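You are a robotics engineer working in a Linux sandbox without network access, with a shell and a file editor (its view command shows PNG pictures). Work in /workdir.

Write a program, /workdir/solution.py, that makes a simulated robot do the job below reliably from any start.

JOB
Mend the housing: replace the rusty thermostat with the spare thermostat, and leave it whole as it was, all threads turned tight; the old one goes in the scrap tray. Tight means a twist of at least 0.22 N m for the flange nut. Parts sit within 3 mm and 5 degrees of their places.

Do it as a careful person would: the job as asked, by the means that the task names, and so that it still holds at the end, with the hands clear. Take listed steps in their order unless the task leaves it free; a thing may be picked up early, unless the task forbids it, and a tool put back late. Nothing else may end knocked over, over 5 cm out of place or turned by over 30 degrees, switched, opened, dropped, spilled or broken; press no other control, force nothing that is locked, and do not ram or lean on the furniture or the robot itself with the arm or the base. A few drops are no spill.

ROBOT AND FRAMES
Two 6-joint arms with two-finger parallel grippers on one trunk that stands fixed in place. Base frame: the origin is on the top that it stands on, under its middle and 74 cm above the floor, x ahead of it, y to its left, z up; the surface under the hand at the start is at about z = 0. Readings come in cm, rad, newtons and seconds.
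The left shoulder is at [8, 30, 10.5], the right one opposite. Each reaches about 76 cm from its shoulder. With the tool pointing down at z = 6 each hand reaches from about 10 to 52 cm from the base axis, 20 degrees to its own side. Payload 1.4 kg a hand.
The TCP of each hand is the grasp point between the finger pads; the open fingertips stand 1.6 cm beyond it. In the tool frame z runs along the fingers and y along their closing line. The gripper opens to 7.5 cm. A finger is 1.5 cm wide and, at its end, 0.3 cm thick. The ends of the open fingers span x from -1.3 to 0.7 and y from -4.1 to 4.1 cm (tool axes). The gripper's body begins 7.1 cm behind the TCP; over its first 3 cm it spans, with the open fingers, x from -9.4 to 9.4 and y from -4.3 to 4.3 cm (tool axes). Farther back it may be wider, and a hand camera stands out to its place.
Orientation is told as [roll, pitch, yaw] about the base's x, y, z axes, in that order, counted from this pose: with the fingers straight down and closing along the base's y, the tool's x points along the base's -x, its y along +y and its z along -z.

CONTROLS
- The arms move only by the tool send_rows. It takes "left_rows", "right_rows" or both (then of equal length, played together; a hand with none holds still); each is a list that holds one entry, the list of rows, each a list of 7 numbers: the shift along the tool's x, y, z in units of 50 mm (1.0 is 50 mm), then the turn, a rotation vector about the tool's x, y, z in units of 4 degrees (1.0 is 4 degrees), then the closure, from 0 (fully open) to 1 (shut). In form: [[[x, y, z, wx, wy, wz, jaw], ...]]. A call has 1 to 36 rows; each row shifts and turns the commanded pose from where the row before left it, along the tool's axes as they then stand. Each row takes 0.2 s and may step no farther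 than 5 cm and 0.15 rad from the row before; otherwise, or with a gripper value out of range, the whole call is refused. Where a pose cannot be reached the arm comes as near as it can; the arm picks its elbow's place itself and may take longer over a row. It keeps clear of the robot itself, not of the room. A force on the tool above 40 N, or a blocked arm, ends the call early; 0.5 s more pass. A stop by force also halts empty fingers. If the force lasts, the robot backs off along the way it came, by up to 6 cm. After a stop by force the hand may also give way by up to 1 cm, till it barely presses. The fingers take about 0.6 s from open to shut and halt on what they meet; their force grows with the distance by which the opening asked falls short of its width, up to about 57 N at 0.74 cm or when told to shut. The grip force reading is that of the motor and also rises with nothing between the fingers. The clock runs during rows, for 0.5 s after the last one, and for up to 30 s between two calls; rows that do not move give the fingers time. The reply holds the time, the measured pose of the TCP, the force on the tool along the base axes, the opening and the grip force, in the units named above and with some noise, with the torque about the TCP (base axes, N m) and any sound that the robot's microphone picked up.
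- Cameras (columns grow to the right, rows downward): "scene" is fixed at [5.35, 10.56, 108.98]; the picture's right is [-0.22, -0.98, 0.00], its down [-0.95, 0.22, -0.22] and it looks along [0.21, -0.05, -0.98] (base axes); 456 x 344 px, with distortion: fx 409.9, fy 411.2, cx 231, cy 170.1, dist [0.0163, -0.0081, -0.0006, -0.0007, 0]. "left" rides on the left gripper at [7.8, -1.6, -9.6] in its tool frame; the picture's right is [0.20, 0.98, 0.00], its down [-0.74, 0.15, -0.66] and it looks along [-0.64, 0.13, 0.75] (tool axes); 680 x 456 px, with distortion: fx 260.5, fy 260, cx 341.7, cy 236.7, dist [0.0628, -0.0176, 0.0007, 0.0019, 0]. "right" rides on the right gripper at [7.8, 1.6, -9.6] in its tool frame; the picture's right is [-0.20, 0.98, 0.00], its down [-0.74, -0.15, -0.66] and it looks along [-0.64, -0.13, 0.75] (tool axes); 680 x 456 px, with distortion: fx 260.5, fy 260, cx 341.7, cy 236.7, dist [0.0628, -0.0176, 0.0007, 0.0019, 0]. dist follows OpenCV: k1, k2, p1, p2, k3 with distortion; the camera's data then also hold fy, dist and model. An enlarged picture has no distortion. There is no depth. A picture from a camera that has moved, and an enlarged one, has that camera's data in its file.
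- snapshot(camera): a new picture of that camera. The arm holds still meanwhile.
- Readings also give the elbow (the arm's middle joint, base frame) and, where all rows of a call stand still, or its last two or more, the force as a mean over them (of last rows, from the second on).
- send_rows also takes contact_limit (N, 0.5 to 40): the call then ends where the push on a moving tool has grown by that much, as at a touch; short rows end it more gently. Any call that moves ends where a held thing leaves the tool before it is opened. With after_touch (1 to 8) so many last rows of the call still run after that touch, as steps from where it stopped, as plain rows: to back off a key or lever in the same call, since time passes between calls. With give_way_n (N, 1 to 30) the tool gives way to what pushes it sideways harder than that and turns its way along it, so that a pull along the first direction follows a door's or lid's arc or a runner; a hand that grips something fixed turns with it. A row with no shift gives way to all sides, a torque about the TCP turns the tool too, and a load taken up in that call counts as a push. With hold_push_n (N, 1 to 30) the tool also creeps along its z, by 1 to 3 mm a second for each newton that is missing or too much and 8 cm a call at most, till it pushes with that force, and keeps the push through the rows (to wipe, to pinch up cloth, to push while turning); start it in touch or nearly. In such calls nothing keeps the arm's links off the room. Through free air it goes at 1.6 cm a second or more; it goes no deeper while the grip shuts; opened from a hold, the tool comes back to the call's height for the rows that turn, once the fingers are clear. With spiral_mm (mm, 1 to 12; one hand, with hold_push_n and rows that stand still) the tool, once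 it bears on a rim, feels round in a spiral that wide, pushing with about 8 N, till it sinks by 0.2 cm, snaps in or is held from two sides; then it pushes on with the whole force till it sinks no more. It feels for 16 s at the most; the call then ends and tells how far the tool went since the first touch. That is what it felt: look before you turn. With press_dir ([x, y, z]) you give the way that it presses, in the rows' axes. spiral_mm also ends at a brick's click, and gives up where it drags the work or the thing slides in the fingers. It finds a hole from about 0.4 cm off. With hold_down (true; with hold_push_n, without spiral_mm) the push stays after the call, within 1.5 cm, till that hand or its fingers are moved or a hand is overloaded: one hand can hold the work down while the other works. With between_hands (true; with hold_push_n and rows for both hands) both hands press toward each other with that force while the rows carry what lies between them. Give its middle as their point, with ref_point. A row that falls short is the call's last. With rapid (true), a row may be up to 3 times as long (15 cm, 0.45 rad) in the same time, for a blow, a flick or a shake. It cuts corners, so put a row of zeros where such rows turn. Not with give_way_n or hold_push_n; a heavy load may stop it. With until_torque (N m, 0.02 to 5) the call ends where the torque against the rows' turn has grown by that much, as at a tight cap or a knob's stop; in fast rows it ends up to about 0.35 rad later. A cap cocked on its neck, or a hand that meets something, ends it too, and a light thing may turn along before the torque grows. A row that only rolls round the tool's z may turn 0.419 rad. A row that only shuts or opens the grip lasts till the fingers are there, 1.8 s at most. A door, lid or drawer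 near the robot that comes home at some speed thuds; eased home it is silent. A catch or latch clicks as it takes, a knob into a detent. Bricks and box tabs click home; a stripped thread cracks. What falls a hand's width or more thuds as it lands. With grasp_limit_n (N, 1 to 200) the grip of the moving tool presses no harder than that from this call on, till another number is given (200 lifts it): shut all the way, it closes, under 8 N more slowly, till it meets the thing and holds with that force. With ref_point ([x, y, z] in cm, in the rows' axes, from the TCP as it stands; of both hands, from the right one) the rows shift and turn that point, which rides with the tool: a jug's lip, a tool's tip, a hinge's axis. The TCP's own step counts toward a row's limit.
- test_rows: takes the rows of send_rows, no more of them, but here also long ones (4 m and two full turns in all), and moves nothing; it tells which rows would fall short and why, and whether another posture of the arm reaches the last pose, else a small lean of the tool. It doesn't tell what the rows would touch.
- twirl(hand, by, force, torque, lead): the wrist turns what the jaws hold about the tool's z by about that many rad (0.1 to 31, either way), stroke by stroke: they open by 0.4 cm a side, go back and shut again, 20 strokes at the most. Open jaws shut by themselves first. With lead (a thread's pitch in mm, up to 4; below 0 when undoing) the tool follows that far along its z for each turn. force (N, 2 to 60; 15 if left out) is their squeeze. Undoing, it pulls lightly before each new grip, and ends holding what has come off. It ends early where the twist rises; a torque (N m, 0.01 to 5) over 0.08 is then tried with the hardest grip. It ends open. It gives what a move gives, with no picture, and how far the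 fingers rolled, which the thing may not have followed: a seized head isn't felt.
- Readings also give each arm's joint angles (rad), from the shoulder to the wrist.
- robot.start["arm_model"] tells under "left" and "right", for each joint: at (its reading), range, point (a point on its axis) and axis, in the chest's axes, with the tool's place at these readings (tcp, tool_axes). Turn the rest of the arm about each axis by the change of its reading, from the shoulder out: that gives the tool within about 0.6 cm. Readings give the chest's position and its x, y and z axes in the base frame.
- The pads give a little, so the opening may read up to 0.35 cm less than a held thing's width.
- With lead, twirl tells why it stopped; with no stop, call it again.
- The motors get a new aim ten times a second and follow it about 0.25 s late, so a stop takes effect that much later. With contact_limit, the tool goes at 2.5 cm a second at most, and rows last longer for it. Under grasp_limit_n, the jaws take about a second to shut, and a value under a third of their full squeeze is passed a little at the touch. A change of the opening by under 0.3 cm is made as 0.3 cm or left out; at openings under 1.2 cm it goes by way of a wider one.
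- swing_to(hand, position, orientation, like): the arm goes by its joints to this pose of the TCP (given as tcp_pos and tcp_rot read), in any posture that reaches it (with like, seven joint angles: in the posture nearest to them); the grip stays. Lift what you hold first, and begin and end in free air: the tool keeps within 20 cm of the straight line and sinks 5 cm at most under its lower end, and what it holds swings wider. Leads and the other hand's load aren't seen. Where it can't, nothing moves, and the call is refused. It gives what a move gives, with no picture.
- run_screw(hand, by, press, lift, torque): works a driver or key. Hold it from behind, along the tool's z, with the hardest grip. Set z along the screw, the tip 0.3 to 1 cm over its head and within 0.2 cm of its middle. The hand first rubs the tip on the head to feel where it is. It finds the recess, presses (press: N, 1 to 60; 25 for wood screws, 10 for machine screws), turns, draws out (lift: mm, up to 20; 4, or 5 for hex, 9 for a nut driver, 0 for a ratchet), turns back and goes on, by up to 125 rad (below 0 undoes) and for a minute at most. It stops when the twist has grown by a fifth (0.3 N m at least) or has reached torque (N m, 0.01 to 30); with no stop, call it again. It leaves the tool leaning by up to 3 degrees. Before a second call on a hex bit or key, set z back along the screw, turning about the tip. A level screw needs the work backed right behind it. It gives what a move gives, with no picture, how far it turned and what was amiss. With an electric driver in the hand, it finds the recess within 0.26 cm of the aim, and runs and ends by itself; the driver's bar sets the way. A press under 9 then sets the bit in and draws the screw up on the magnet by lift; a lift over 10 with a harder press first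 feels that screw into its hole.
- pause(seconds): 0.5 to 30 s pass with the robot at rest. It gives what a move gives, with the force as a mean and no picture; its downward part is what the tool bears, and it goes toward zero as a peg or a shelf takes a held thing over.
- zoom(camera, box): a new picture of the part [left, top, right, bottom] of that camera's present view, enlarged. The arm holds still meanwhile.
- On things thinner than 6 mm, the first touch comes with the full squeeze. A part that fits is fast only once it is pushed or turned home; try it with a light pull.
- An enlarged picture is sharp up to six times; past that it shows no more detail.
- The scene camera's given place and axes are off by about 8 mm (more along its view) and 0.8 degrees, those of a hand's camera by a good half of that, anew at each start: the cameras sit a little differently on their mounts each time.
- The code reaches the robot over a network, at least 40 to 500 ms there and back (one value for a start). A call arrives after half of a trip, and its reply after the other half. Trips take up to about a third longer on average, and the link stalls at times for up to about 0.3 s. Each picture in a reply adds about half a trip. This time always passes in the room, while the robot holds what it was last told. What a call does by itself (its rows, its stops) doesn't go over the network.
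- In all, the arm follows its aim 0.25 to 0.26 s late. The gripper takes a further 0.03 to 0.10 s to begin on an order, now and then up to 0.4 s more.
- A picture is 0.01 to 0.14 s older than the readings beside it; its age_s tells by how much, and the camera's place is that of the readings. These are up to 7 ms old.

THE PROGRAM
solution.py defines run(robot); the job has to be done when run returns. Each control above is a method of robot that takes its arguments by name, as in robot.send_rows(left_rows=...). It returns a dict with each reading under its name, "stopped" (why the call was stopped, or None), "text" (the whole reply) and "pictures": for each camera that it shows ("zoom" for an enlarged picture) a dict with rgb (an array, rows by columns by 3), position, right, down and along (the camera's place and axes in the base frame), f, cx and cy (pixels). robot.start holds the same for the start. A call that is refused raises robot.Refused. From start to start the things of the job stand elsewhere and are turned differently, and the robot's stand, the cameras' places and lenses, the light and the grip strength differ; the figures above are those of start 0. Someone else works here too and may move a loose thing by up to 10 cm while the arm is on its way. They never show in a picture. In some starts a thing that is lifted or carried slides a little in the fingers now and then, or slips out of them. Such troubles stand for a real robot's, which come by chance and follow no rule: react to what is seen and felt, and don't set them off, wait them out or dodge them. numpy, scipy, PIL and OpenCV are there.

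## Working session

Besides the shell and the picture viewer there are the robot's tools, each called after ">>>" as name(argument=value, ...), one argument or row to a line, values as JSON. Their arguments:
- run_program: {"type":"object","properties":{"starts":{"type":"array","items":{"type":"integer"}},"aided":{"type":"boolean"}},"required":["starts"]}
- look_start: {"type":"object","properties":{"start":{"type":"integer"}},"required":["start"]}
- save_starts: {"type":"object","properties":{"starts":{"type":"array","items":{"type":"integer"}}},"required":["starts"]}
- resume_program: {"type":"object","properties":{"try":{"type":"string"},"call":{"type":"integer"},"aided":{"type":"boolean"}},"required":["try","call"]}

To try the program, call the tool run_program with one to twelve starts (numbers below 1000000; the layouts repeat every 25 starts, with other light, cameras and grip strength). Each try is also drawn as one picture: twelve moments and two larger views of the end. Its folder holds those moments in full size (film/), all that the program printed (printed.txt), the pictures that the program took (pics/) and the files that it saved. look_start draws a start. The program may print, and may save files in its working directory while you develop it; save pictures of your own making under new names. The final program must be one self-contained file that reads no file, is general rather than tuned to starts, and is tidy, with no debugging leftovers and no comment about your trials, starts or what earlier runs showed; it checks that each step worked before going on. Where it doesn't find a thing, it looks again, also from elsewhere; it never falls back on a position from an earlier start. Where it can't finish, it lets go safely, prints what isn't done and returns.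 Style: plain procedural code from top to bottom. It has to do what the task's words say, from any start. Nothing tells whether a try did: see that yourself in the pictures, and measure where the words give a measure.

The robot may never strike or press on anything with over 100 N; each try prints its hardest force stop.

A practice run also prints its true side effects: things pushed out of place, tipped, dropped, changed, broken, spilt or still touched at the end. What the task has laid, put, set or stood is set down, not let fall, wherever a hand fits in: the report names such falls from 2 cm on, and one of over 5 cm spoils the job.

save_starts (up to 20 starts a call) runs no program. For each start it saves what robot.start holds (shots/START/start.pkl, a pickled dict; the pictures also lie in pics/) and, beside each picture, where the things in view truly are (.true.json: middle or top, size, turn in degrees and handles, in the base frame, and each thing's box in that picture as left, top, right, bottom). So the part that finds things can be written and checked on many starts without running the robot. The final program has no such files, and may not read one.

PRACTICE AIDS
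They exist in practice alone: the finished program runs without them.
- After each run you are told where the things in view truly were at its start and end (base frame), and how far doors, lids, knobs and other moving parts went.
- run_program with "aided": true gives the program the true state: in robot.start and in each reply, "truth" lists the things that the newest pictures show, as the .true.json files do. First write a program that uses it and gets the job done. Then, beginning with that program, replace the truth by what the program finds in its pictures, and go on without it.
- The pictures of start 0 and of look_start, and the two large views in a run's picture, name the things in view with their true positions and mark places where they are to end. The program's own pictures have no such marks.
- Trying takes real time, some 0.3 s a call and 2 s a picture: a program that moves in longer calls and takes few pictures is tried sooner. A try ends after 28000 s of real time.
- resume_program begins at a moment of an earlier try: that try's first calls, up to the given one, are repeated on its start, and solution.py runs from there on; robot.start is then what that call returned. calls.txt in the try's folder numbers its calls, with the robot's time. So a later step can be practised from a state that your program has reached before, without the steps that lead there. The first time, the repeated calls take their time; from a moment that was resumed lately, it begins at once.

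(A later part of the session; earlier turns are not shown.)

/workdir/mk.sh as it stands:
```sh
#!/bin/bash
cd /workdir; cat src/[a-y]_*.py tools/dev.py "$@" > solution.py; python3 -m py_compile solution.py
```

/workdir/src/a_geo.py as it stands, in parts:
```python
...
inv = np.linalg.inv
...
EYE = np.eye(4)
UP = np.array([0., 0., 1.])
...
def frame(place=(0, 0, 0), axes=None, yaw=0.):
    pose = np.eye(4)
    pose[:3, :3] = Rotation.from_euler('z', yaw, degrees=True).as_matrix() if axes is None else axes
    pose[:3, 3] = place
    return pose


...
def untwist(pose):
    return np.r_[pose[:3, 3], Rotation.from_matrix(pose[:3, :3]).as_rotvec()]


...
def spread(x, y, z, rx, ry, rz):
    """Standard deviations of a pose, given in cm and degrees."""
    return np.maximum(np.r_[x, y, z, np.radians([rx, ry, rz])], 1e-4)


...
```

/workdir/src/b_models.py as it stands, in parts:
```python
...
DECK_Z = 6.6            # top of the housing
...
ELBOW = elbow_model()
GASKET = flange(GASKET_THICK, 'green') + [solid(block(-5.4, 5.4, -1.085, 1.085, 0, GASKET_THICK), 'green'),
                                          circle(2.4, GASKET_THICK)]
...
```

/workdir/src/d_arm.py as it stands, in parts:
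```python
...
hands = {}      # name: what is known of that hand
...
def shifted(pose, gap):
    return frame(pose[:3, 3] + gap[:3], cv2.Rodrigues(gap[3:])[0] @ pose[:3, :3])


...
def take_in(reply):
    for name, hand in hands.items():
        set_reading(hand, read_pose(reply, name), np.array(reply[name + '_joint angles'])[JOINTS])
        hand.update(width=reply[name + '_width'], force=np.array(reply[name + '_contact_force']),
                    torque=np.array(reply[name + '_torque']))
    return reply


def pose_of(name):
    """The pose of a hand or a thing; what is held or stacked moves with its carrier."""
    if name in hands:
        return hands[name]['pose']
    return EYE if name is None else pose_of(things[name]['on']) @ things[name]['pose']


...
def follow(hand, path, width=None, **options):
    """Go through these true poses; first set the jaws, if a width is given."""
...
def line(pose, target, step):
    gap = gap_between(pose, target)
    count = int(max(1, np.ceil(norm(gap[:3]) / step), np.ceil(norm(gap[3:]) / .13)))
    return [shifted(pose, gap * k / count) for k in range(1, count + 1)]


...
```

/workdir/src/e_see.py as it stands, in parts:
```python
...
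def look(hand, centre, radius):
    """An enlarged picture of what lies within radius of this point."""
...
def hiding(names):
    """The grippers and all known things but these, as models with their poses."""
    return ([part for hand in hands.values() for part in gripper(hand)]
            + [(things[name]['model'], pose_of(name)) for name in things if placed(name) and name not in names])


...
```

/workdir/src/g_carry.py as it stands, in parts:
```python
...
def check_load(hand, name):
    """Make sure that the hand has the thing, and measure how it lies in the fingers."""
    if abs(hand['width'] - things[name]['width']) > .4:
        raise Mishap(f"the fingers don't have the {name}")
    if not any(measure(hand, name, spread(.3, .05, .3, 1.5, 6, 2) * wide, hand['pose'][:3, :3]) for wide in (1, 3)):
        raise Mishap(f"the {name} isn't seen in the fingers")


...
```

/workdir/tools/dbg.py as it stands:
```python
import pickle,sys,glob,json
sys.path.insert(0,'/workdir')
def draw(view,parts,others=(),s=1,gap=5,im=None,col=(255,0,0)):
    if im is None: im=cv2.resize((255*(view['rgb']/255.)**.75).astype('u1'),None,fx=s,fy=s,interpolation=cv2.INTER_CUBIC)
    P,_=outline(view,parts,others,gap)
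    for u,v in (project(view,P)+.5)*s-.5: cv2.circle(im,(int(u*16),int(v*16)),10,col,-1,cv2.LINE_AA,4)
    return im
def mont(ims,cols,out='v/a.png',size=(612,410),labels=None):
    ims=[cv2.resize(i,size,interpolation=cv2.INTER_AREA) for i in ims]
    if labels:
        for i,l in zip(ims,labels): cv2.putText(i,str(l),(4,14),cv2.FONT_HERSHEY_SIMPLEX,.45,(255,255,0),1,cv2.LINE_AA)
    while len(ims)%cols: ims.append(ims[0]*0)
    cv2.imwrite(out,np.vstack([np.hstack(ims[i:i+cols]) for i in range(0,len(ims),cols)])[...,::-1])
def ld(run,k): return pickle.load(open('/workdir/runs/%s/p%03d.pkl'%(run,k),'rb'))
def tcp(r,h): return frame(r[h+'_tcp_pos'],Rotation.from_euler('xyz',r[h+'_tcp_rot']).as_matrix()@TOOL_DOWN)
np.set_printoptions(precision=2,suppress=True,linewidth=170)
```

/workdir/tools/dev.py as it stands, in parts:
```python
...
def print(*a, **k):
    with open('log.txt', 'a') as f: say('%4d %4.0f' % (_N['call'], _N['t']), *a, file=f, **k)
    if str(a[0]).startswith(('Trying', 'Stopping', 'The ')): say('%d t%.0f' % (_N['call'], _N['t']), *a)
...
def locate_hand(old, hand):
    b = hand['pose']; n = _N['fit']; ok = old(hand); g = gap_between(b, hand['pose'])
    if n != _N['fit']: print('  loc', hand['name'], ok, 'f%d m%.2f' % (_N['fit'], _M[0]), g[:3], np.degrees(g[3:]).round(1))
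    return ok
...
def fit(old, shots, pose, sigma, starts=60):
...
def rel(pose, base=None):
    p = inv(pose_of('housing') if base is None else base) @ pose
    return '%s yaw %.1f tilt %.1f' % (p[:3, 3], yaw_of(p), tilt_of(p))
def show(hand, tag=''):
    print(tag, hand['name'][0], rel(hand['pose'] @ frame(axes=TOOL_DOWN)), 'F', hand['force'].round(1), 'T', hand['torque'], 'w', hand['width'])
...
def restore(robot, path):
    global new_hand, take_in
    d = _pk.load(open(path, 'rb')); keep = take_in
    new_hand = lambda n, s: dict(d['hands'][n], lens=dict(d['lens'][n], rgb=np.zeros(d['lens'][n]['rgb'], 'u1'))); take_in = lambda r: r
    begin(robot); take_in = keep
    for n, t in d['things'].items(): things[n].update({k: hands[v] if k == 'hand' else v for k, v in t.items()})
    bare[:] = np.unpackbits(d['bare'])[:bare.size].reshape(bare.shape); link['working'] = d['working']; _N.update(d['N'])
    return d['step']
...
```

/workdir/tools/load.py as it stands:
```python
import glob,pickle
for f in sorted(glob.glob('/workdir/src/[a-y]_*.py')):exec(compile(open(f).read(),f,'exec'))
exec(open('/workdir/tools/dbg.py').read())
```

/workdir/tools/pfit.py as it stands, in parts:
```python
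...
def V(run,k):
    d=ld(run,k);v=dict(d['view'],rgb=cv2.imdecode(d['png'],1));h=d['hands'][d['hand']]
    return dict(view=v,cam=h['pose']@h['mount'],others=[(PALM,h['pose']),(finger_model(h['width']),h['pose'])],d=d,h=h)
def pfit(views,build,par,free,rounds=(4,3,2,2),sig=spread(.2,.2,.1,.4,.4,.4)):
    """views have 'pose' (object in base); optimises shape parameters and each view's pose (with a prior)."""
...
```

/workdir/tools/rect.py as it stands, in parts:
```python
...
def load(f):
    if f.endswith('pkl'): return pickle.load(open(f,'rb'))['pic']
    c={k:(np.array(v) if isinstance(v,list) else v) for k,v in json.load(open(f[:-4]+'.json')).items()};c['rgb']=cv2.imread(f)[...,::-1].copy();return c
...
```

View /workdir/runs/022_start119/film.png

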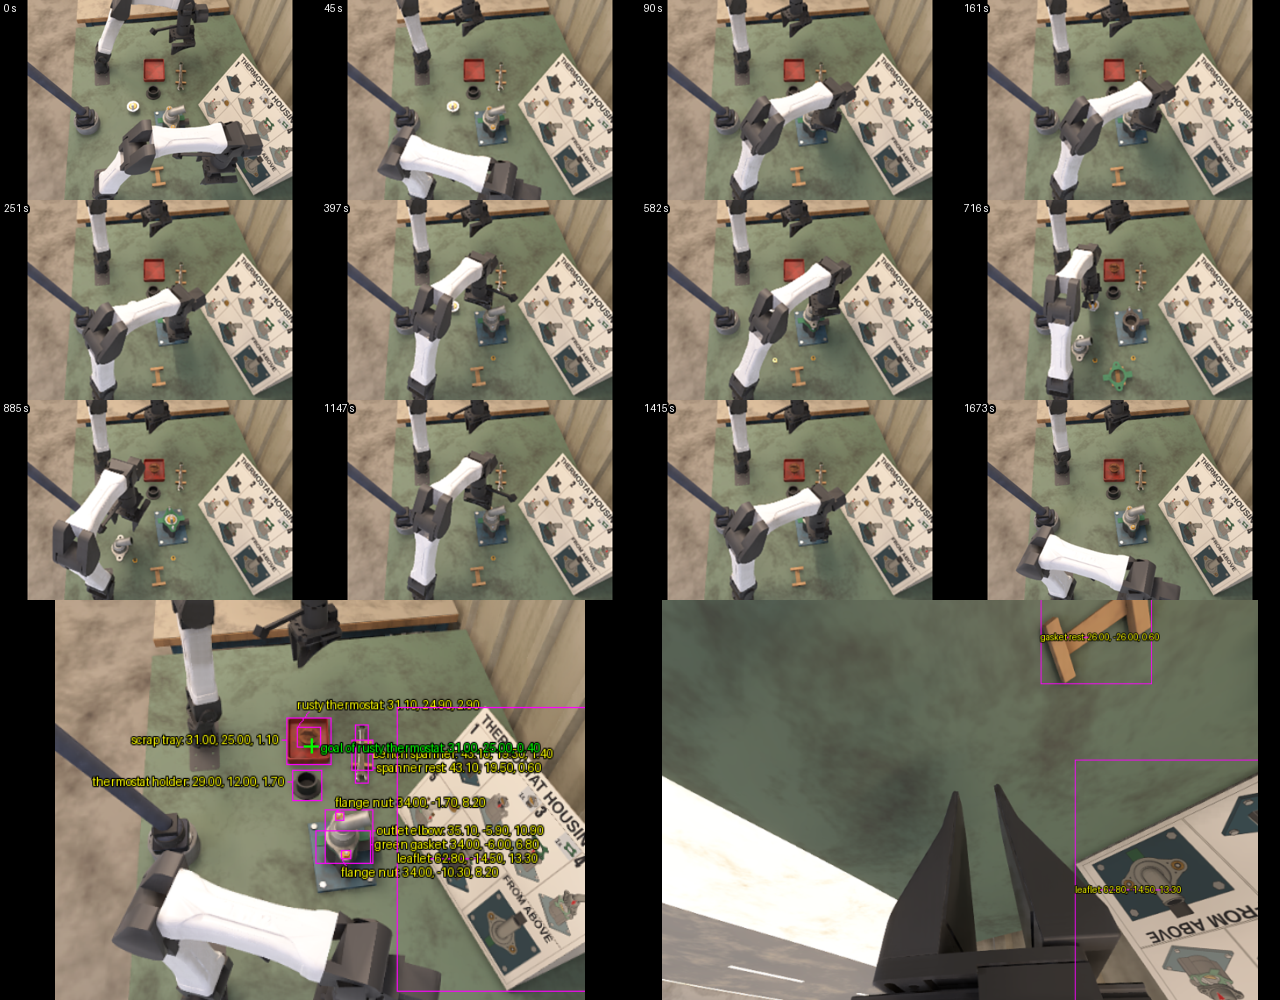

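```bash
cd /workdir && cat > tools/fm.py <<'E'
import sys,cv2,numpy as np,pickle
# usage: fm.py cols run:f12,p13,... run2:...
ims=[]
for a in sys.argv[2:]:
    run,ks=a.split(':')
    for k in ks.split(','):
        if k[0]=='f':im=cv2.imread('runs/%s/f%03d.jpg'%(run,int(k[1:])))
        else:
            im=cv2.imdecode(pickle.load(open('runs/%s/p%03d.pkl'%(run,int(k[1:])),'rb'))['png'],1)[...,::-1];im=(255*(im/255.)**.75).astype('u1')
        c=int(sys.argv[1]);w=min(680,1400//c);im=cv2.resize(im,(w,w*456//680),interpolation=cv2.INTER_AREA);cv2.putText(im,run[-3:]+' '+k,(4,im.shape[0]-6),0,.5,(0,255,255),1);ims.append(im)
while len(ims)%c:ims.append(ims[0]*0)
cv2.imwrite('v/a.png',np.vstack([np.hstack(ims[i:i+c]) for i in range(0,len(ims),c)]))
E
python3 tools/fm.py 3 022_start100:f69,f70,f71 022_start104:f68,f69,f72,f74,f75,f81; for n in 109 113 115 119; do echo == $n; awk '/STEP bring \(.elbow/{p=1} p' runs/022_start$n/log.txt | grep -E "plan|Trying|pick r|pick l|meas gasket" | head -9 | cut -c1-170; done
```

```text
== 109
 384  516 plan elbow right tool [ 0.   -0.    9.65] yaw 0.0 tilt 0.0 goal [ 19.5 -20.    0. ] 2 True 0.2s
 401  534 pick r [ 0.02 -0.03 12.15] yaw -0.3 tilt 0.0 F [-0.5 -0.1 -2.2] T [ 0.   -0.03 -0.01] w 5.33
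 401  534 plan elbow right tool [ 0.02 -0.03 12.15] yaw -0.3 tilt 0.0 goal [ 19.5 -20.    0. ] 1 True 0.0s
 415  547 plan gasket right tool [ 4.5  -0.    7.95] yaw 0.0 tilt 0.0 goal [ 26.78 -39.82   1.21] 1 True 0.7s
 416  550 Trying again: the right hand was stopped: stopped in row 1 (right hand): the held thing left the tool; the commanded pose is now the measured one
 418  553 plan gasket right tool [ 4.5  -0.    7.95] yaw 0.0 tilt 0.0 goal [ 26.78 -39.82   1.21] 1 True 0.7s
 423  559   meas gasket True f78 m0.71 [0.01 0.   0.06] [-0.2  0.1 -0. ] -> [0.01 0.   6.66] yaw -0.0 tilt 0.2
 427  561   meas gasket True f80 m0.70 [ 0.01  0.   -0.  ] [ 0.  -0.2  0. ] -> [0.01 0.   6.66] yaw -0.0 tilt 0.2
 431  564   meas gasket True f82 m0.71 [0.01 0.01 0.  ] [-0.   0.2 -0. ] -> [0.02 0.01 6.66] yaw -0.0 tilt 0.2
== 113
 377  562 plan elbow right tool [0.   0.   9.65] yaw 0.0 tilt 0.0 goal [13.5 -8.   0. ] -3 True 0.3s
 395  586 pick r [-0.11 -0.05 12.25] yaw -0.1 tilt 0.0 F [-1.9 -0.8 -2.8] T [ 0.01  0.   -0.01] w 5.33
 395  586 plan elbow right tool [-0.11 -0.05 12.25] yaw -0.1 tilt 0.0 goal [13.5 -8.   0. ] -2 True 0.0s
 409  602 plan gasket right tool [ 4.5  -0.    7.95] yaw 0.0 tilt 0.0 goal [ 19.33 -35.64   0.89] -3 True 0.6s
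 414  610   meas gasket True f74 m0.69 [0.01 0.   0.05] [-0.1 -0.   0.2] -> [0.01 0.   6.65] yaw 0.2 tilt 0.2
 420  615   meas gasket True f76 m0.70 [0.01 0.01 0.02] [-0.  -0.1 -0. ] -> [0.01 0.01 6.67] yaw 0.1 tilt 0.2
 424  619   meas gasket True f78 m0.69 [ 0.01  0.01 -0.01] [ 0.   0.1 -0. ] -> [0.02 0.02 6.66] yaw 0.1 tilt 0.1
 428  625   meas gasket True f79 m0.72 [-0.07  0.02  0.12] [0.1 0.4 0.3] -> [-0.02 -0.02  9.36] yaw 0.4 tilt 0.0
 428  625 pick r [ 4.64  0.02 10.55] yaw -0.0 tilt 0.0 F [ 0.5  0.5 -1.3] T [ 0.   -0.05  0.  ] w 2.15
== 115
 555  687 plan elbow right tool [-0.28  0.    9.75] yaw 0.0 tilt 10.0 goal [19.5  5.5  0. ] -3 True 0.4s
 581  717 pick r [-0.44 -0.14 12.18] yaw -0.1 tilt 9.2 F [ 1.2  0.7 -1.8] T [ 0.   -0.01  0.03] w 5.36
 581  717 plan elbow right tool [-0.44 -0.14 12.18] yaw -0.1 tilt 9.2 goal [19.5  5.5  0. ] -3 True 0.0s
 597  732 plan gasket right tool [4.22 0.   8.05] yaw 0.0 tilt 10.0 goal [ 25.41 -22.1    1.18] -3 True 0.5s
 603  741   meas gasket True f86 m0.66 [ 0.05 -0.04  0.03] [0.1 0.  0.4] -> [ 0.05 -0.04  6.63] yaw 0.4 tilt 0.1
 609  745   meas gasket True f88 m0.69 [-0.    0.01  0.01] [ 0.1  0.1 -0. ] -> [ 0.05 -0.03  6.64] yaw 0.4 tilt 0.2
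 613  748   meas gasket True f90 m0.70 [0.   0.   0.01] [-0.1  0.2 -0. ] -> [ 0.05 -0.03  6.64] yaw 0.4 tilt 0.3
 619  756   meas gasket True f91 m0.72 [0.01 0.05 0.01] [ 0.1 -0.4  0.6] -> [0.04 0.07 9.51] yaw 1.0 tilt 0.0
 619  756 pick r [ 4.28  0.15 10.77] yaw 0.4 tilt 9.8 F [-1.8 -2.1 -1.3] T [ 0.05 -0.05  0.  ] w 2.13
== 119
 391  563 plan elbow right tool [-0.    0.    9.65] yaw -0.0 tilt 0.0 goal [18. -8.  0.] 3 True 0.4s
 407  583 pick r [ 0.03  0.03 12.1 ] yaw -0.3 tilt 0.7 F [ 2.1  0.  -3.1] T [ 0.07 -0.08  0.03] w 5.32
 407  583 plan elbow right tool [ 0.03  0.03 12.1 ] yaw -0.3 tilt 0.7 goal [18. -8.  0.] 3 True 0.0s
 421  598 plan gasket right tool [4.5  0.   7.95] yaw -0.0 tilt 0.0 goal [ 26.55 -25.28   1.13] 3 True 0.5s
 422  601 Trying again: the right hand was stopped: stopped in row 1 (right hand): the held thing left the tool; the commanded pose is now the measured one
 424  603 plan gasket right tool [4.5  0.   7.95] yaw -0.0 tilt 0.0 goal [ 26.55 -25.28   1.13] 3 True 0.6s
 430  610   meas gasket True f78 m0.70 [ 0.03 -0.01  0.04] [-0.2  0.2  0.5] -> [ 0.03 -0.02  6.64] yaw 0.5 tilt 0.3
 439  618   meas gasket True f80 m0.71 [-0.06  0.03  0.02] [ 0.1  0.5 -0. ] -> [-0.04  0.02  6.66] yaw 0.5 tilt 0.7
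 443  621   meas gasket True f82 m0.71 [ 0.03 -0.01  0.  ] [-0.2 -0.  -0. ] -> [-0.01  0.01  6.67] yaw 0.5 tilt 0.8
```

View /workdir/v/a.png

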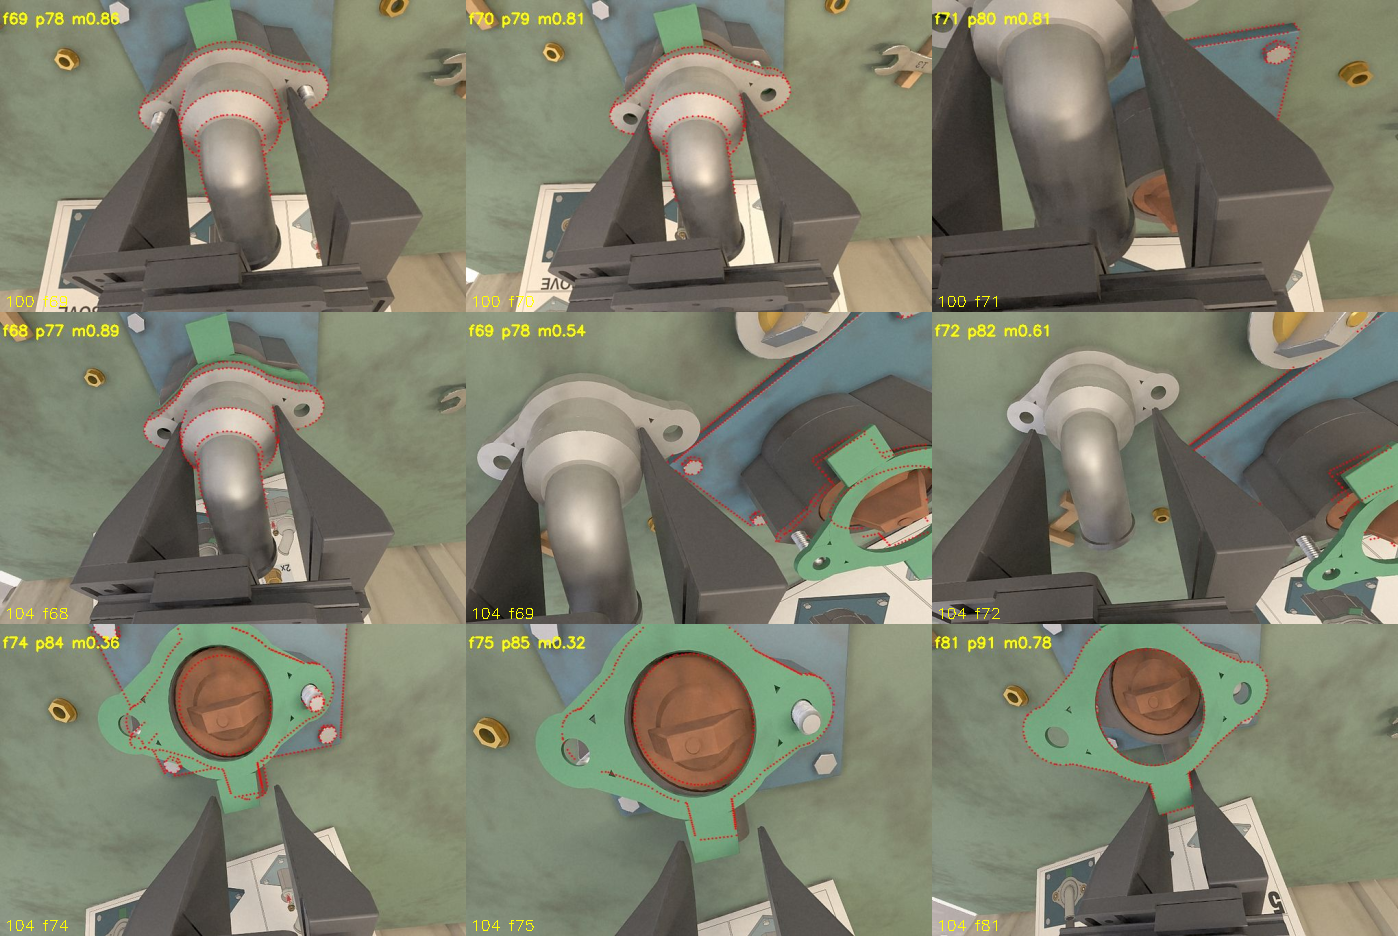

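```bash
cd /workdir && awk '/STEP bring \(.gasket/{p++} p' runs/022_start113/log.txt | grep -vE "^ *[0-9]+ +[0-9]+ (move|  loc|CHECK (pick|set_down|insert))" | cut -c1-165 | sed -n '6,100p'
```

```text
 424  619   meas gasket True f78 m0.69 [ 0.01  0.01 -0.01] [ 0.   0.1 -0. ] -> [0.02 0.02 6.66] yaw 0.1 tilt 0.1
 428  625   meas gasket True f79 m0.72 [-0.07  0.02  0.12] [0.1 0.4 0.3] -> [-0.02 -0.02  9.36] yaw 0.4 tilt 0.0
 428  625 pick r [ 4.64  0.02 10.55] yaw -0.0 tilt 0.0 F [ 0.5  0.5 -1.3] T [ 0.   -0.05  0.  ] w 2.15
 428  625 plan gasket right tool [ 4.64  0.02 10.55] yaw -0.0 tilt 0.0 goal [ 19.33 -35.64   0.89] -3 True 0.0s
 430  631 travel r [ -3.27 -20.13   6.36] yaw -0.6 tilt 0.4 F [-0.7  0.6 -1.6] T [ 0.   -0.03 -0.05] w 2.15
 431  631   meas gasket rest True f80 m0.78 [-0.1   0.01  0.26] [0.2 0.1 0. ] -> [ -8.06 -20.17  -0.05] yaw -0.1 tilt 0.6
 432  631   meas gasket True f81 m0.72 [ 0. -0.  0.] [0.1 0.2 0.1] -> [ -7.92 -20.15   5.17] yaw -0.3 tilt 0.5
 434  634   meas gasket True f82 m0.75 [-0.04  0.02  0.  ] [ 0.1 -0.3 -0.1] -> [ -8.12 -20.23   2.3 ] yaw 0.0 tilt 0.5
 437  638 press_down r [ -3.48 -20.14   2.16] yaw -0.5 tilt 0.6 F [ 0.5 -0.9  2.3] T [0.08 0.07 0.  ] w 2.15
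 439  641 let_go r [ -3.56 -20.11   4.31] yaw -0.5 tilt 0.6 F [ 2.7 -2.1 -0.3] T [ 0.01 -0.06  0.06] w 3.37
 440  641   meas gasket True f83 m0.74 [-0.08  0.    0.36] [ 0.2  0.2 -0.2] -> [ -8.2  -20.16   1.3 ] yaw -0.1 tilt 0.2
 440  641 set_down r [ -3.56 -20.12   4.32] yaw -0.5 tilt 0.6 F [ 2.7 -2.1 -0.3] T [ 0.01 -0.06  0.06] w 3.37
 440  641 CHECK STEP bring ('old thermostat',)
 440  641 plan old thermostat right tool [ 0.   -0.55  8.86] yaw 90.0 tilt 20.0 goal [22.62 20.17  0.18] 57 True 6.6s
 443  656 travel r [ 0.03 -0.59 11.18] yaw 89.9 tilt 20.0 F [ 1.4 -1.3  0.3] T [-0.02  0.    0.04] w 2.37
 445  656   meas old thermostat True f85 m0.55 [ 0.   -0.02  0.01] [-0.4 -0.2 -0.3] -> [ 0.   -0.02  3.48] yaw 89.7 tilt 0.5
 449  659   meas old thermostat True f87 m0.57 [-0.01 -0.02 -0.01] [-0.2  0.1  0.1] -> [-0.   -0.04  3.48] yaw 89.8 tilt 0.7
 453  662   meas old thermostat True f89 m0.59 [-0.01  0.    0.  ] [-0.1  0.2  0.2] -> [-0.01 -0.03  3.48] yaw 90.0 tilt 0.7
 457  669   meas old thermostat True f90 m0.63 [ 0.02 -0.07  0.01] [0.2 0.4 0. ] -> [-0.07 -0.16  7.03] yaw 90.1 tilt 1.1
 457  669 pick r [-0.03 -0.6  12.33] yaw 90.5 tilt 19.2 F [-0.3 -0.3 -2.4] T [ 0.03 -0.04 -0.01] w 0.93
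 457  669 plan old thermostat right tool [-0.03 -0.6  12.33] yaw 90.5 tilt 19.2 goal [22.62 20.17  0.18] 57 True 0.4s
 459  677 travel r [-7.75 35.34 10.47] yaw 60.5 tilt 22.6 F [ 1.8 10.   3.2] T [-0.09  0.04 -0.07] w 0.93
 460  677   meas tray True f91 m0.89 [ 0.02 -0.02 -0.02] [ 0.9 -0.1  0. ] -> [-6.41 37.46 -0.28] yaw 60.1 tilt 0.4
 461  677   meas old thermostat True f92 m0.60 [0.03 0.02 0.01] [ 0.1 -0.3 -0. ] -> [-7.43 35.92  5.05] yaw 60.1 tilt 2.7
 465  682   meas old thermostat True f93 m0.62 [0.1  0.06 0.21] [ 0.5 -0.2 -0. ] -> [-7.27 35.65  1.45] yaw 59.9 tilt 0.0
 468  686 press_down r [-7.61 35.13  5.89] yaw 60.7 tilt 20.1 F [ 0.9  2.6 -2. ] T [ 0.05 -0.03 -0.02] w 0.93
 470  689 let_go r [-7.57 35.31  8.62] yaw 60.7 tilt 21.2 F [-0.7 -2.7 -1.4] T [ 0.07 -0.05 -0.03] w 2.44
 471  689   meas old thermostat True f94 m0.62 [-0.05 -0.05 -0.15] [-0.3 -0.   0.4] -> [-7.4  35.58  0.43] yaw 60.7 tilt 0.4
 471  689 set_down r [-7.59 35.21  8.59] yaw 60.7 tilt 21.3 F [-0.7 -2.7 -1.4] T [ 0.07 -0.05 -0.03] w 2.44
 471  689 CHECK STEP bring ('spare thermostat',)
 471  689 plan spare thermostat right tool [-9.15 -3.81  5.11] yaw 64.7 tilt 10.3 goal [ 28.27 -15.89   3.47] 87 True 0.3s
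 474  696 travel r [-9.01 -3.8   7.56] yaw 64.6 tilt 10.3 F [-0.2  1.   0.3] T [ 0.01 -0.03 -0.01] w 2.44
 476  696   meas spare thermostat True f96 m0.78 [-0.03  0.02  0.06] [-0.1  0.  -0. ] -> [-9.31 -4.08 -0.18] yaw 64.7 tilt 0.4
 480  700   meas spare thermostat True f98 m0.77 [ 0.01  0.   -0.01] [ 0. -0. -0.] -> [-9.31 -4.07 -0.19] yaw 64.6 tilt 0.4
 483  702   meas spare thermostat True f100 m0.76 [-0.   -0.    0.04] [-0.   0.  -0.3] -> [-9.31 -4.07 -0.15] yaw 64.3 tilt 0.4
 487  707   meas spare thermostat True f101 m0.79 [-0.07 -0.    0.02] [0.1 0.2 0.1] -> [-9.31 -3.95  0.79] yaw 64.6 tilt 0.2
 487  707 pick r [-9.17 -3.68  6.14] yaw 64.5 tilt 10.0 F [-0.6 -0.3 -3.5] T [ 0.04 -0.03 -0.07] w 0.93
 487  707 plan spare thermostat right tool [-9.17 -3.68  6.14] yaw 64.5 tilt 10.0 goal [ 28.27 -15.89   3.47] 87 True 0.0s
 489  712 travel r [ 0.08  0.35 12.64] yaw 89.8 tilt 9.4 F [1.1 0.7 1.1] T [0.04 0.01 0.01] w 0.93
 491  712   meas spare thermostat True f103 m0.82 [ 0.01 -0.03  0.03] [-0.2 -0.2 -0.2] -> [0.08 0.01 7.32] yaw 89.8 tilt 0.0
 498  718   meas spare thermostat True f105 m0.79 [ 0. -0.  0.] [-0.  -0.1  0.1] -> [ 0.   -0.03  6.96] yaw 90.2 tilt 0.0
 498  718 line_up r [-0.04  0.26 12.28] yaw 90.1 tilt 9.4 F [-1.4 -1.3 -1.8] T [0.07 0.01 0.04] w 0.93
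 501  722   meas spare thermostat True f107 m0.79 [0.01 0.   0.01] [ 0.1 -0.1 -0. ] -> [-0.01  0.09  5.78] yaw 90.2 tilt 0.3
 504  728   meas spare thermostat True f109 m0.86 [-0.01  0.   -0.04] [-0.2  0.2  0.4] -> [-0.03  0.07  3.43] yaw 90.6 tilt 0.5
 504  728 insert r [-0.07  0.38  8.77] yaw 90.2 tilt 9.7 F [1.7 1.3 1.2] T [-0.01  0.06  0.  ] w 0.93
 506  732 let_go r [-0.01  0.5  11.25] yaw 90.1 tilt 10.0 F [-0.6  0.  -0.7] T [ 0.03 -0.03  0.02] w 2.44
 508  732   meas spare thermostat True f111 m0.86 [-0.01  0.   -0.03] [-0.2  0.4 -0. ] -> [-0.05  0.07  3.4 ] yaw 90.6 tilt 0.6
 508  732 CHECK STEP bring ('gasket',)
 508  732 plan gasket right tool [ -3.7  -20.16   2.65] yaw -0.1 tilt 0.2 goal [ 28.27 -15.89   6.6 ] -3 True 0.2s
 511  740 travel r [ -3.74 -20.27   8.49] yaw -0.1 tilt 0.5 F [0.7 1.7 1.4] T [-0.02  0.03  0.  ] w 3.44
 512  740   meas gasket True f112 m0.78 [ 0.16 -0.06 -0.09] [ 0.   0.  -0.3] -> [ -8.04 -20.22   1.21] yaw -0.4 tilt 0.2
 515  744   meas gasket True f113 m0.76 [-0.09  0.02  0.02] [ 0.  -0.1  0.1] -> [ -8.12 -20.2    1.22] yaw -0.2 tilt 0.1
 519  748   meas gasket True f114 m0.76 [-0.02 -0.04  0.01] [-0.  -0.3 -0. ] -> [ -8.14 -20.24   1.23] yaw -0.3 tilt 0.3
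 523  752   meas gasket True f115 m0.75 [ 0.06 -0.02 -0.09] [-0.   0.  -0.2] -> [ -8.09 -20.24   2.04] yaw -0.5 tilt 0.8
 523  752 pick r [ -3.63 -20.26   3.48] yaw -0.1 tilt 1.1 F [-2.9  1.2 -2. ] T [-0.05 -0.08 -0.08] w 2.15
 523  752 plan gasket right tool [ -3.63 -20.26   3.48] yaw -0.1 tilt 1.1 goal [ 28.27 -15.89   6.6 ] -3 True 0.0s
 525  759 travel r [ 4.37 -0.03 11.07] yaw 0.5 tilt 0.5 F [-2.1 -0.7 -2.2] T [ 0.01  0.   -0.01] w 2.15
 527  759   meas gasket True f117 m0.73 [0.   0.01 0.  ] [-0.3  0.4 -0.1] -> [-0.25 -0.01  9.78] yaw 0.1 tilt 0.9
 534  765   meas gasket True f119 m0.72 [0. 0. 0.] [ 0. -0.  0.] -> [-0.03 -0.02  9.2 ] yaw -0.3 tilt 0.5
 534  765 line_up r [ 4.42 -0.04 10.62] yaw 0.1 tilt 0.9 F [-1.1 -0.8 -0.9] T [ 0.02 -0.02  0.03] w 2.15
 537  769   meas gasket True f121 m0.71 [-0. -0. -0.] [-0.1 -0.2  0.1] -> [-0.09  0.07  7.92] yaw -0.1 tilt 0.5
 540  773   meas gasket True f123 m0.70 [-0.   -0.01  0.06] [0.1 0.3 0.2] -> [-0.09  0.04  6.64] yaw 0.0 tilt 0.3
 540  773 insert r [4.37 0.04 8.02] yaw 0.2 tilt 1.0 F [-0.8 -0.7  2.5] T [-0.03  0.05  0.  ] w 2.15
 542  777 let_go r [ 4.34  0.13 10.2 ] yaw 0.4 tilt 0.5 F [ 0.6  1.  -1.6] T [ 0.   -0.05 -0.01] w 3.37
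 544  777   meas gasket True f125 m0.71 [ 0.02 -0.01  0.02] [-0.1 -0.1  0.1] -> [-0.07  0.03  6.66] yaw 0.1 tilt 0.4
 544  777 CHECK STEP bring ('elbow',)
 544  777 plan elbow right tool [-15.07   7.07   2.85] yaw -0.1 tilt 0.2 goal [ 28.27 -15.89   6.9 ] -3 True 0.1s
 547  784 travel r [-15.09   7.    11.15] yaw -0.3 tilt 0.2 F [ 1.4 -2.8 -3.1] T [0.07 0.03 0.05] w 6.36
 549  784   meas elbow True f127 m0.84 [ 0.06 -0.09  0.02] [-0.1  0.1 -0.2] -> [-15.02   6.99   0.12] yaw -0.2 tilt 0.3
 553  789   meas elbow True f129 m0.82 [-0.05  0.1   0.02] [ 0.1  0.  -0. ] -> [-15.07   7.09   0.14] yaw -0.2 tilt 0.4
 556  792   meas elbow True f131 m0.84 [ 0.01 -0.   -0.03] [-0.1 -0.  -0.1] -> [-15.06   7.08   0.12] yaw -0.3 tilt 0.4
 561  797   meas elbow True f132 m0.88 [0.01 0.03 0.09] [-0.  -0.4  0.3] -> [-15.09   7.14   1.17] yaw 0.1 tilt 0.5
 561  797 pick r [-15.18   7.16   3.74] yaw -0.3 tilt 0.7 F [ 0.  -1.  -3.3] T [ 0.04  0.03 -0.01] w 5.37
 561  797 plan elbow right tool [-15.18   7.16   3.74] yaw -0.3 tilt 0.7 goal [ 28.27 -15.89   6.9 ] -3 True 0.0s
 563  803 travel r [-0.13 -0.08 12.13] yaw -0.6 tilt 0.3 F [-0.2  0.3 -1.6] T [-0.04  0.06  0.02] w 5.37
 565  803   meas elbow True f134 m0.86 [-0.01 -0.   -0.01] [ 0.   0.1 -0. ] -> [ 0.02 -0.05  9.49] yaw -0.3 tilt 0.0
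 569  806   meas elbow True f136 m0.88 [ 0.   -0.   -0.01] [-0. -0.  0.] -> [ 0.03 -0.05  9.12] yaw 0.1 tilt 0.1
 569  806 line_up r [-0.07 -0.03 11.69] yaw -0.2 tilt 0.3 F [ 1.9 -0.4 -3.2] T [ 0.02 -0.07  0.05] w 5.37
 572  810   meas elbow True f138 m0.89 [-0.  0. -0.] [0. 0. 0.] -> [-0.04 -0.06  7.89] yaw 0.3 tilt 0.2
 575  814   meas elbow True f140 m0.86 [-0.01  0.    0.01] [ 0.  0. -0.] -> [-0.01 -0.04  6.93] yaw 0.3 tilt 0.0
 575  814 insert r [-0.12 -0.03  9.5 ] yaw -0.1 tilt 0.0 F [1.5 0.2 2.5] T [ 0.01  0.12 -0.02] w 5.37
 577  818 let_go r [-0.11  0.01 12.06] yaw 0.4 tilt 0.4 F [ 1.8  0.3 -1.6] T [-0.03 -0.04  0.03] w 6.36
 579  818   meas elbow True f142 m0.84 [-0.03  0.01  0.03] [0.  0.4 0. ] -> [-0.04 -0.03  6.96] yaw 0.3 tilt 0.0
 579  818 CHECK STEP refit_nut ('left nut',)
 579  818 plan left nut right tool [ 4.03 15.59  2.04] yaw 0.8 tilt 0.2 goal [ 28.49 -11.6    8.63] 117 True 0.1s
 583  827 travel r [ 4.09 15.64  7.46] yaw 0.9 tilt 0.4 F [ 2.6  3.1 -0.9] T [-0.05  0.02  0.03] w 3.0
 585  827   meas left nut False f144 m0.08 [0. 0. 0.] [0. 0. 0.] -> [ 3.83 15.59  0.17] yaw 0.8 tilt 0.2
 585  827 Trying again: the left nut isn't where it was
 589  835 travel r [-2.5   7.98 17.25] yaw 50.4 tilt 4.3 F [-3.7 -4.9 -4.2] T [ 0.07 -0.03  0.06] w 3.77
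 592  835 spot left nut f146-147 None
 594  841 travel r [-14.1   13.77  17.26] yaw 25.5 tilt 0.5 F [0.5 1.1 0.4] T [-0.01 -0.01  0.01] w 3.77
 598  848 travel r [ 5.52 -2.17 17.21] yaw 76.0 tilt 4.4 F [-4.9 -2.8 -4.2] T [ 0.07 -0.03  0.03] w 3.77
 602  853 travel r [-5.37 -0.29 18.26] yaw 47.9 tilt 4.2 F [-2.4 -2.  -2.1] T [0.04 0.01 0.  ] w 3.77
 605  853 spot left nut f151-152 None
 607  858 travel r [-11.48   4.42  18.16] yaw 92.9 tilt 4.3 F [-0.5 -0.5 -1.4] T [ 0.    0.02 -0.01] w 3.77
```

```bash
cd /workdir && cat > t16.py <<'E'
exec(open('tools/load.py').read());exec(open('tools/pfit.py').read())
import re
for n in(100,102,104,107):
    run='022_start%d'%n;L=open('runs/%s/log.txt'%run).read()
    for k in range(60,100):
        try:v=V(run,k)
        except FileNotFoundError:break
        d=v['d'];e=d['things']['elbow']
        if e['on']!='right':continue
        E=v['h']['pose']@e['pose']
        E,m0=fit([(v['view'],v['cam'],[(ELBOW,EYE)],v['others'])],E,spread(.1,.1,.1,1,1,1))
        G,m=fit([(v['view'],v['cam'],[(GASKET,EYE)],v['others']+[(ELBOW,E)])],E@frame((0,0,-.3)),spread(.2,.2,.3,4,4,3))
        x=untwist(inv(E)@G)
        if m0>.6:print(n,k,'E z %.2f m%.2f'%(E[2,3],m0),'G m%.2f'%m,x[:3],np.degrees(x[3:]).round(1))
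E
python3 t16.py; sed -n '405,412p' runs/022_start100/calls.txt | cut -c1-260; python3 tools/fm.py 2 022_start100:p79,p82 022_start104:p77 022_start113:p143
```

```text
100 79 E z 9.49 m0.80 G m0.82 [ 0.01 -0.   -0.27] [-0.5 -0.4 -0.1]
100 80 E z 5.36 m0.80 G m0.00 [ 0.   0.  -0.3] [-0.  0. -0.]
100 81 E z 5.42 m0.82 G m0.78 [ 0.08 -0.05 -0.22] [ 0.4 -2.  -0.5]
100 82 E z 5.42 m0.84 G m0.83 [ 0.09 -0.03  0.12] [-4.3 -6.6 -0.3]
100 83 E z 5.18 m0.94 G m0.00 [-0.  -0.  -0.3] [ 0. -0. -0.]
100 84 E z 5.16 m0.80 G m0.84 [ 0.09 -0.02 -0.21] [ 0.3 -2.4 -0.1]
100 85 E z 5.16 m0.84 G m0.81 [ 0.09 -0.01 -0.13] [ 0.5 -3.4  0. ]
100 86 E z 5.31 m0.82 G m0.80 [ 0.11 -0.04 -0.26] [-0.1 -2.5 -0.1]
100 87 E z 5.31 m0.85 G m0.76 [ 0.01  0.01 -0.4 ] [1.2 0.8 0.2]
100 88 E z 5.32 m0.81 G m0.73 [ 0.07 -0.04 -0.22] [ 1.8 -2.1 -0.4]
100 89 E z 5.34 m0.85 G m0.72 [ 0.05 -0.04 -0.17] [ 3.1 -2.8 -0.3]
102 77 E z 9.54 m0.78 G m0.66 [ 0.   -0.01 -0.28] [-0.3 -0.3 -0.1]
102 78 E z 5.34 m0.76 G m0.00 [ 0.  -0.  -0.3] [-0.  0. -0.]
102 79 E z 5.33 m0.83 G m0.80 [ 0.08 -0.04 -0.11] [-0.8 -3.1 -0.4]
102 80 E z 5.34 m0.82 G m0.79 [ 0.01  0.02 -0.17] [-1.2 -0.9  0.2]
102 81 E z 5.18 m0.78 G m0.00 [-0.   0.  -0.3] [ 0.  0. -0.]
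102 82 E z 5.18 m0.85 G m0.80 [ 0.09 -0.04  0.06] [-5.2 -5.4 -0.6]
102 83 E z 5.18 m0.87 G m0.80 [ 0.08 -0.03 -0.07] [-0.7 -3.7 -0.4]
102 84 E z 5.39 m0.84 G m0.74 [ 0.03 -0.02 -0.2 ] [ 2.6 -1.4 -0.3]
102 85 E z 5.39 m0.84 G m0.74 [ 0.09 -0.03  0.14] [-4.2 -6.2 -0.4]
102 86 E z 5.27 m0.83 G m0.73 [ 0.04 -0.05 -0.13] [ 1.8 -2.6 -0.6]
102 87 E z 5.27 m0.83 G m0.66 [ 0.03 -0.05 -0.06] [ 1.5 -2.9 -0.7]
104 77 E z 9.52 m0.88 G m0.61 [-0.05  0.07 -0.8 ] [-7.4 -1.8  2.6]
104 78 E z 5.27 m0.88 G m0.19 [ 0.1  -0.13  0.05] [-4.4 -0.4 -0.2]
104 79 E z 5.25 m0.87 G m0.35 [ 0.05  0.04 -0.35] [ 0.4 -0.5 -0.2]
104 80 E z 5.25 m0.85 G m0.39 [0.02 0.01 0.2 ] [-5.2 -0.4 -0.9]
104 81 E z 1.25 m0.86 G m0.23 [ 0.11 -0.11  0.05] [-4.5  0.8 -0.1]
107 76 E z 9.23 m0.78 G m0.76 [ 0.01  0.01 -0.25] [-0.6 -0.1 -0.1]
107 77 E z 5.23 m0.79 G m0.00 [ 0.   0.  -0.3] [-0.  0. -0.]
107 78 E z 5.20 m0.78 G m0.80 [ 0.08 -0.02 -0.15] [ 0.7 -2.7 -0.1]
107 79 E z 5.20 m0.80 G m0.78 [ 0.08 -0.03 -0.09] [-0.3 -3.7 -0.1]
107 80 E z 5.10 m0.83 G m0.77 [ 0.06 -0.04 -0.15] [-0.3 -1.8 -0.6]
107 81 E z 5.10 m0.82 G m0.70 [ 0.06 -0.05 -0.13] [-0.5 -2.4 -0.7]
107 82 E z 5.14 m0.80 G m0.74 [ 0.03 -0.04  0.18] [-4.2 -5.1 -0.7]
107 83 E z 5.14 m0.82 G m0.64 [ 0.03  0.   -0.32] [ 0.1 -0.6  0.1]
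405 590.7 s zoom
406 592.0 s send_rows
407 594.0 s send_rows
408 596.1 s send_rows
409 597.0 s swing_to
410 597.2 s zoom
411 601.0 s send_rows
412 601.9 s swing_to
```

View /workdir/v/a.png

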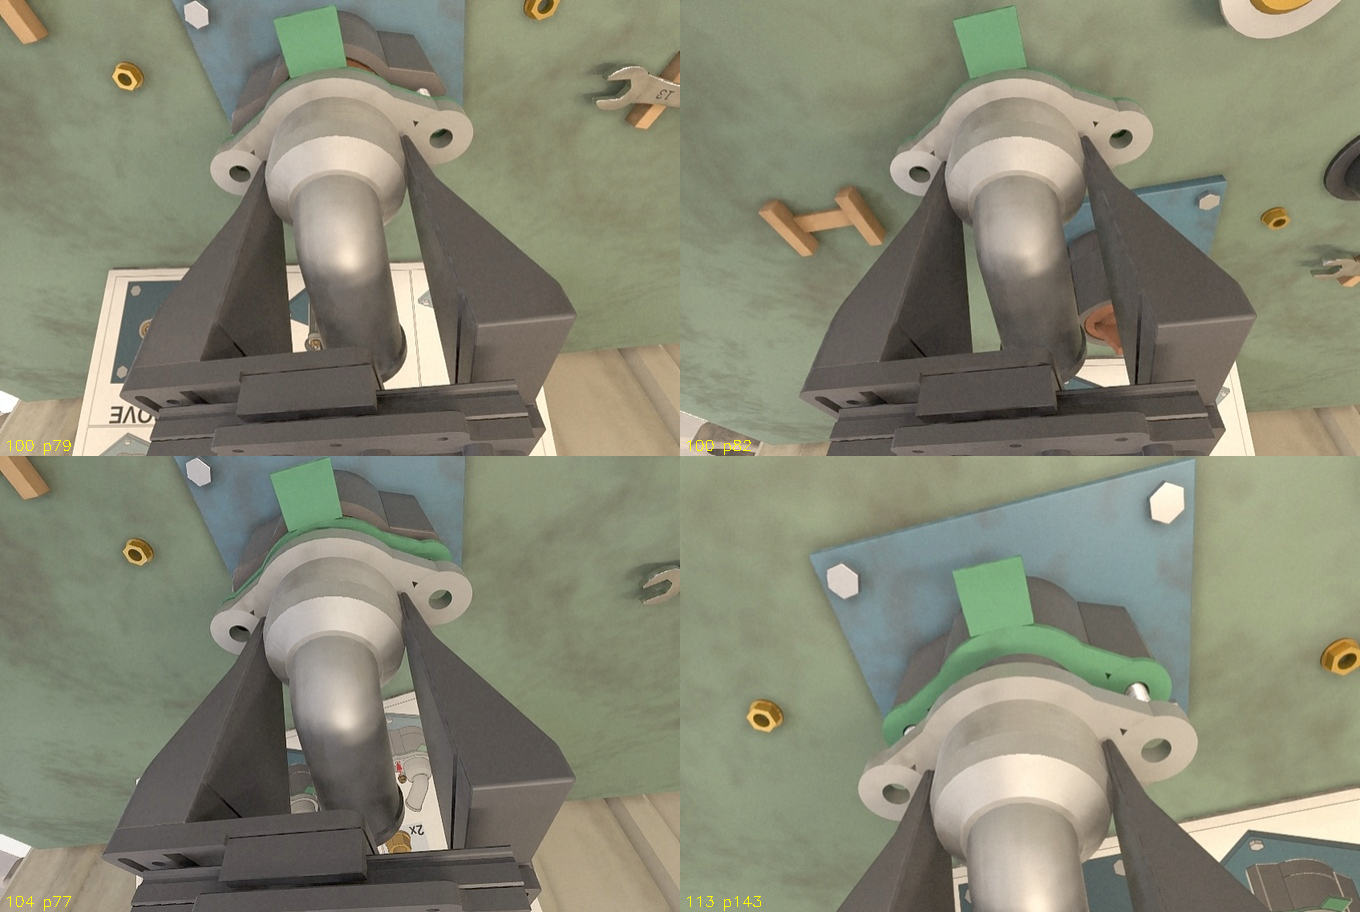

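```bash
cd /workdir && cat > x6.py <<'E'
def gz(h,tag):
    locate_hand(h);check_load(h,'elbow');E=pose_of('elbow');v=look(h,E[:3,3]-UP,7);out=[]
    for G in (E@frame((0,0,-.3)),pose_of('housing')@frame((0,0,DECK_Z))):
        p,m=fit([(v,h['pose']@h['mount'],[(GASKET,EYE)],hiding(['gasket']))],G,spread(.1,.1,.2,3,1,1));out.append('%s m%.2f'%(rel(p),m))
    show(h,'GZ '+tag+' E '+rel(E)+' | '+' | '.join(out))
def run(robot):
    restore(robot,'/workdir/runs/022_start100/s0410.pkl');take_in(robot.start);h=hands['right'];h['aim']=h['read'];P=h['pose']
    def go(x=0,y=0,z=0,rx=0,ry=0,rz=0):follow(h,line(h['pose'],shifted(P,np.r_[x,y,z,np.radians([rx,ry,rz])]),.4))
    gz(h,'start')
    go(z=1.);gz(h,'up');take_in(robot.pause(seconds=8));gz(h,'wait')
    for k,a in (('x',.6),('y',.6),('rz',4),('rx',7),('ry',10)):
        go(z=1.,**{k:a});show(h,k);go(z=1.,**{k:-a});show(h,k);go(z=1.);gz(h,k)
    go(z=2.15);gz(h,'top');go(z=2.15,rz=15);gz(h,'twist');go(z=3,rz=15);gz(h,'end')
E
./mk.sh x6.py
```

```text
(no output)
```

>>> resume_program(
  try="022_start100",
  call=407,
)

```text
start 100: the program ran to its end; ended at 649 s after 53 calls; force stops 0; side effects: th outlet is still touched; picture: runs/023_start100/film.png
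truly, at the start (base frame, cm): spare thermostat middle [15.3, -3.8, 2.5], turned 83.0 degrees; green gasket middle [34.0, -11.0, 6.8], turned -90.0 degrees; outlet elbow middle [35.1, -11.0, 10.9], turned -90.0 degrees; scrap top [26.8, 20.5, 0.4], turned -83.0 degrees; gasket rest middle [26.0, -31.0, 0.6], turned -90.0 degrees; scrap tray middle [26.8, 20.5, 1.1], turned -83.0 degrees; bench spanner middle [41.5, 13.3, 1.4], turned -112.0 degrees; spanner rest middle [41.5, 13.3, 0.6], turned -112.0 degrees; leaflet middle [62.8, -19.5, 13.3], turned -100.0 degrees; thermostat holder middle [29.0, 7.0, 1.7], turned -90.0 degrees
truly, at the end (base frame, cm): spare thermostat middle [15.3, -3.8, 2.5], turned 83.0 degrees; green gasket middle [34.0, -11.0, 6.8], turned -91.0 degrees; outlet elbow middle [35.1, -10.8, 13.8], turned -75.0 degrees; flange nut middle [33.0, 1.4, 0.4], turned -110.0 degrees; flange nut middle [31.8, -24.3, 0.4], turned -28.0 degrees; rusty thermostat middle [34.0, -11.0, 6.0], turned -90.0 degrees; scrap top [26.8, 20.5, 0.4], turned -83.0 degrees; thermostat holder middle [29.0, 7.0, 1.7], turned -90.0 degrees; scrap tray middle [26.8, 20.5, 1.1], turned -83.0 degrees; gasket rest middle [26.0, -31.0, 0.6], turned -90.0 degrees; bench spanner middle [41.5, 13.3, 1.4], turned -112.0 degrees; spanner rest middle [41.5, 13.3, 0.6], turned -112.0 degrees; leaflet middle [62.8, -19.5, 13.3], turned -100.0 degrees
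```

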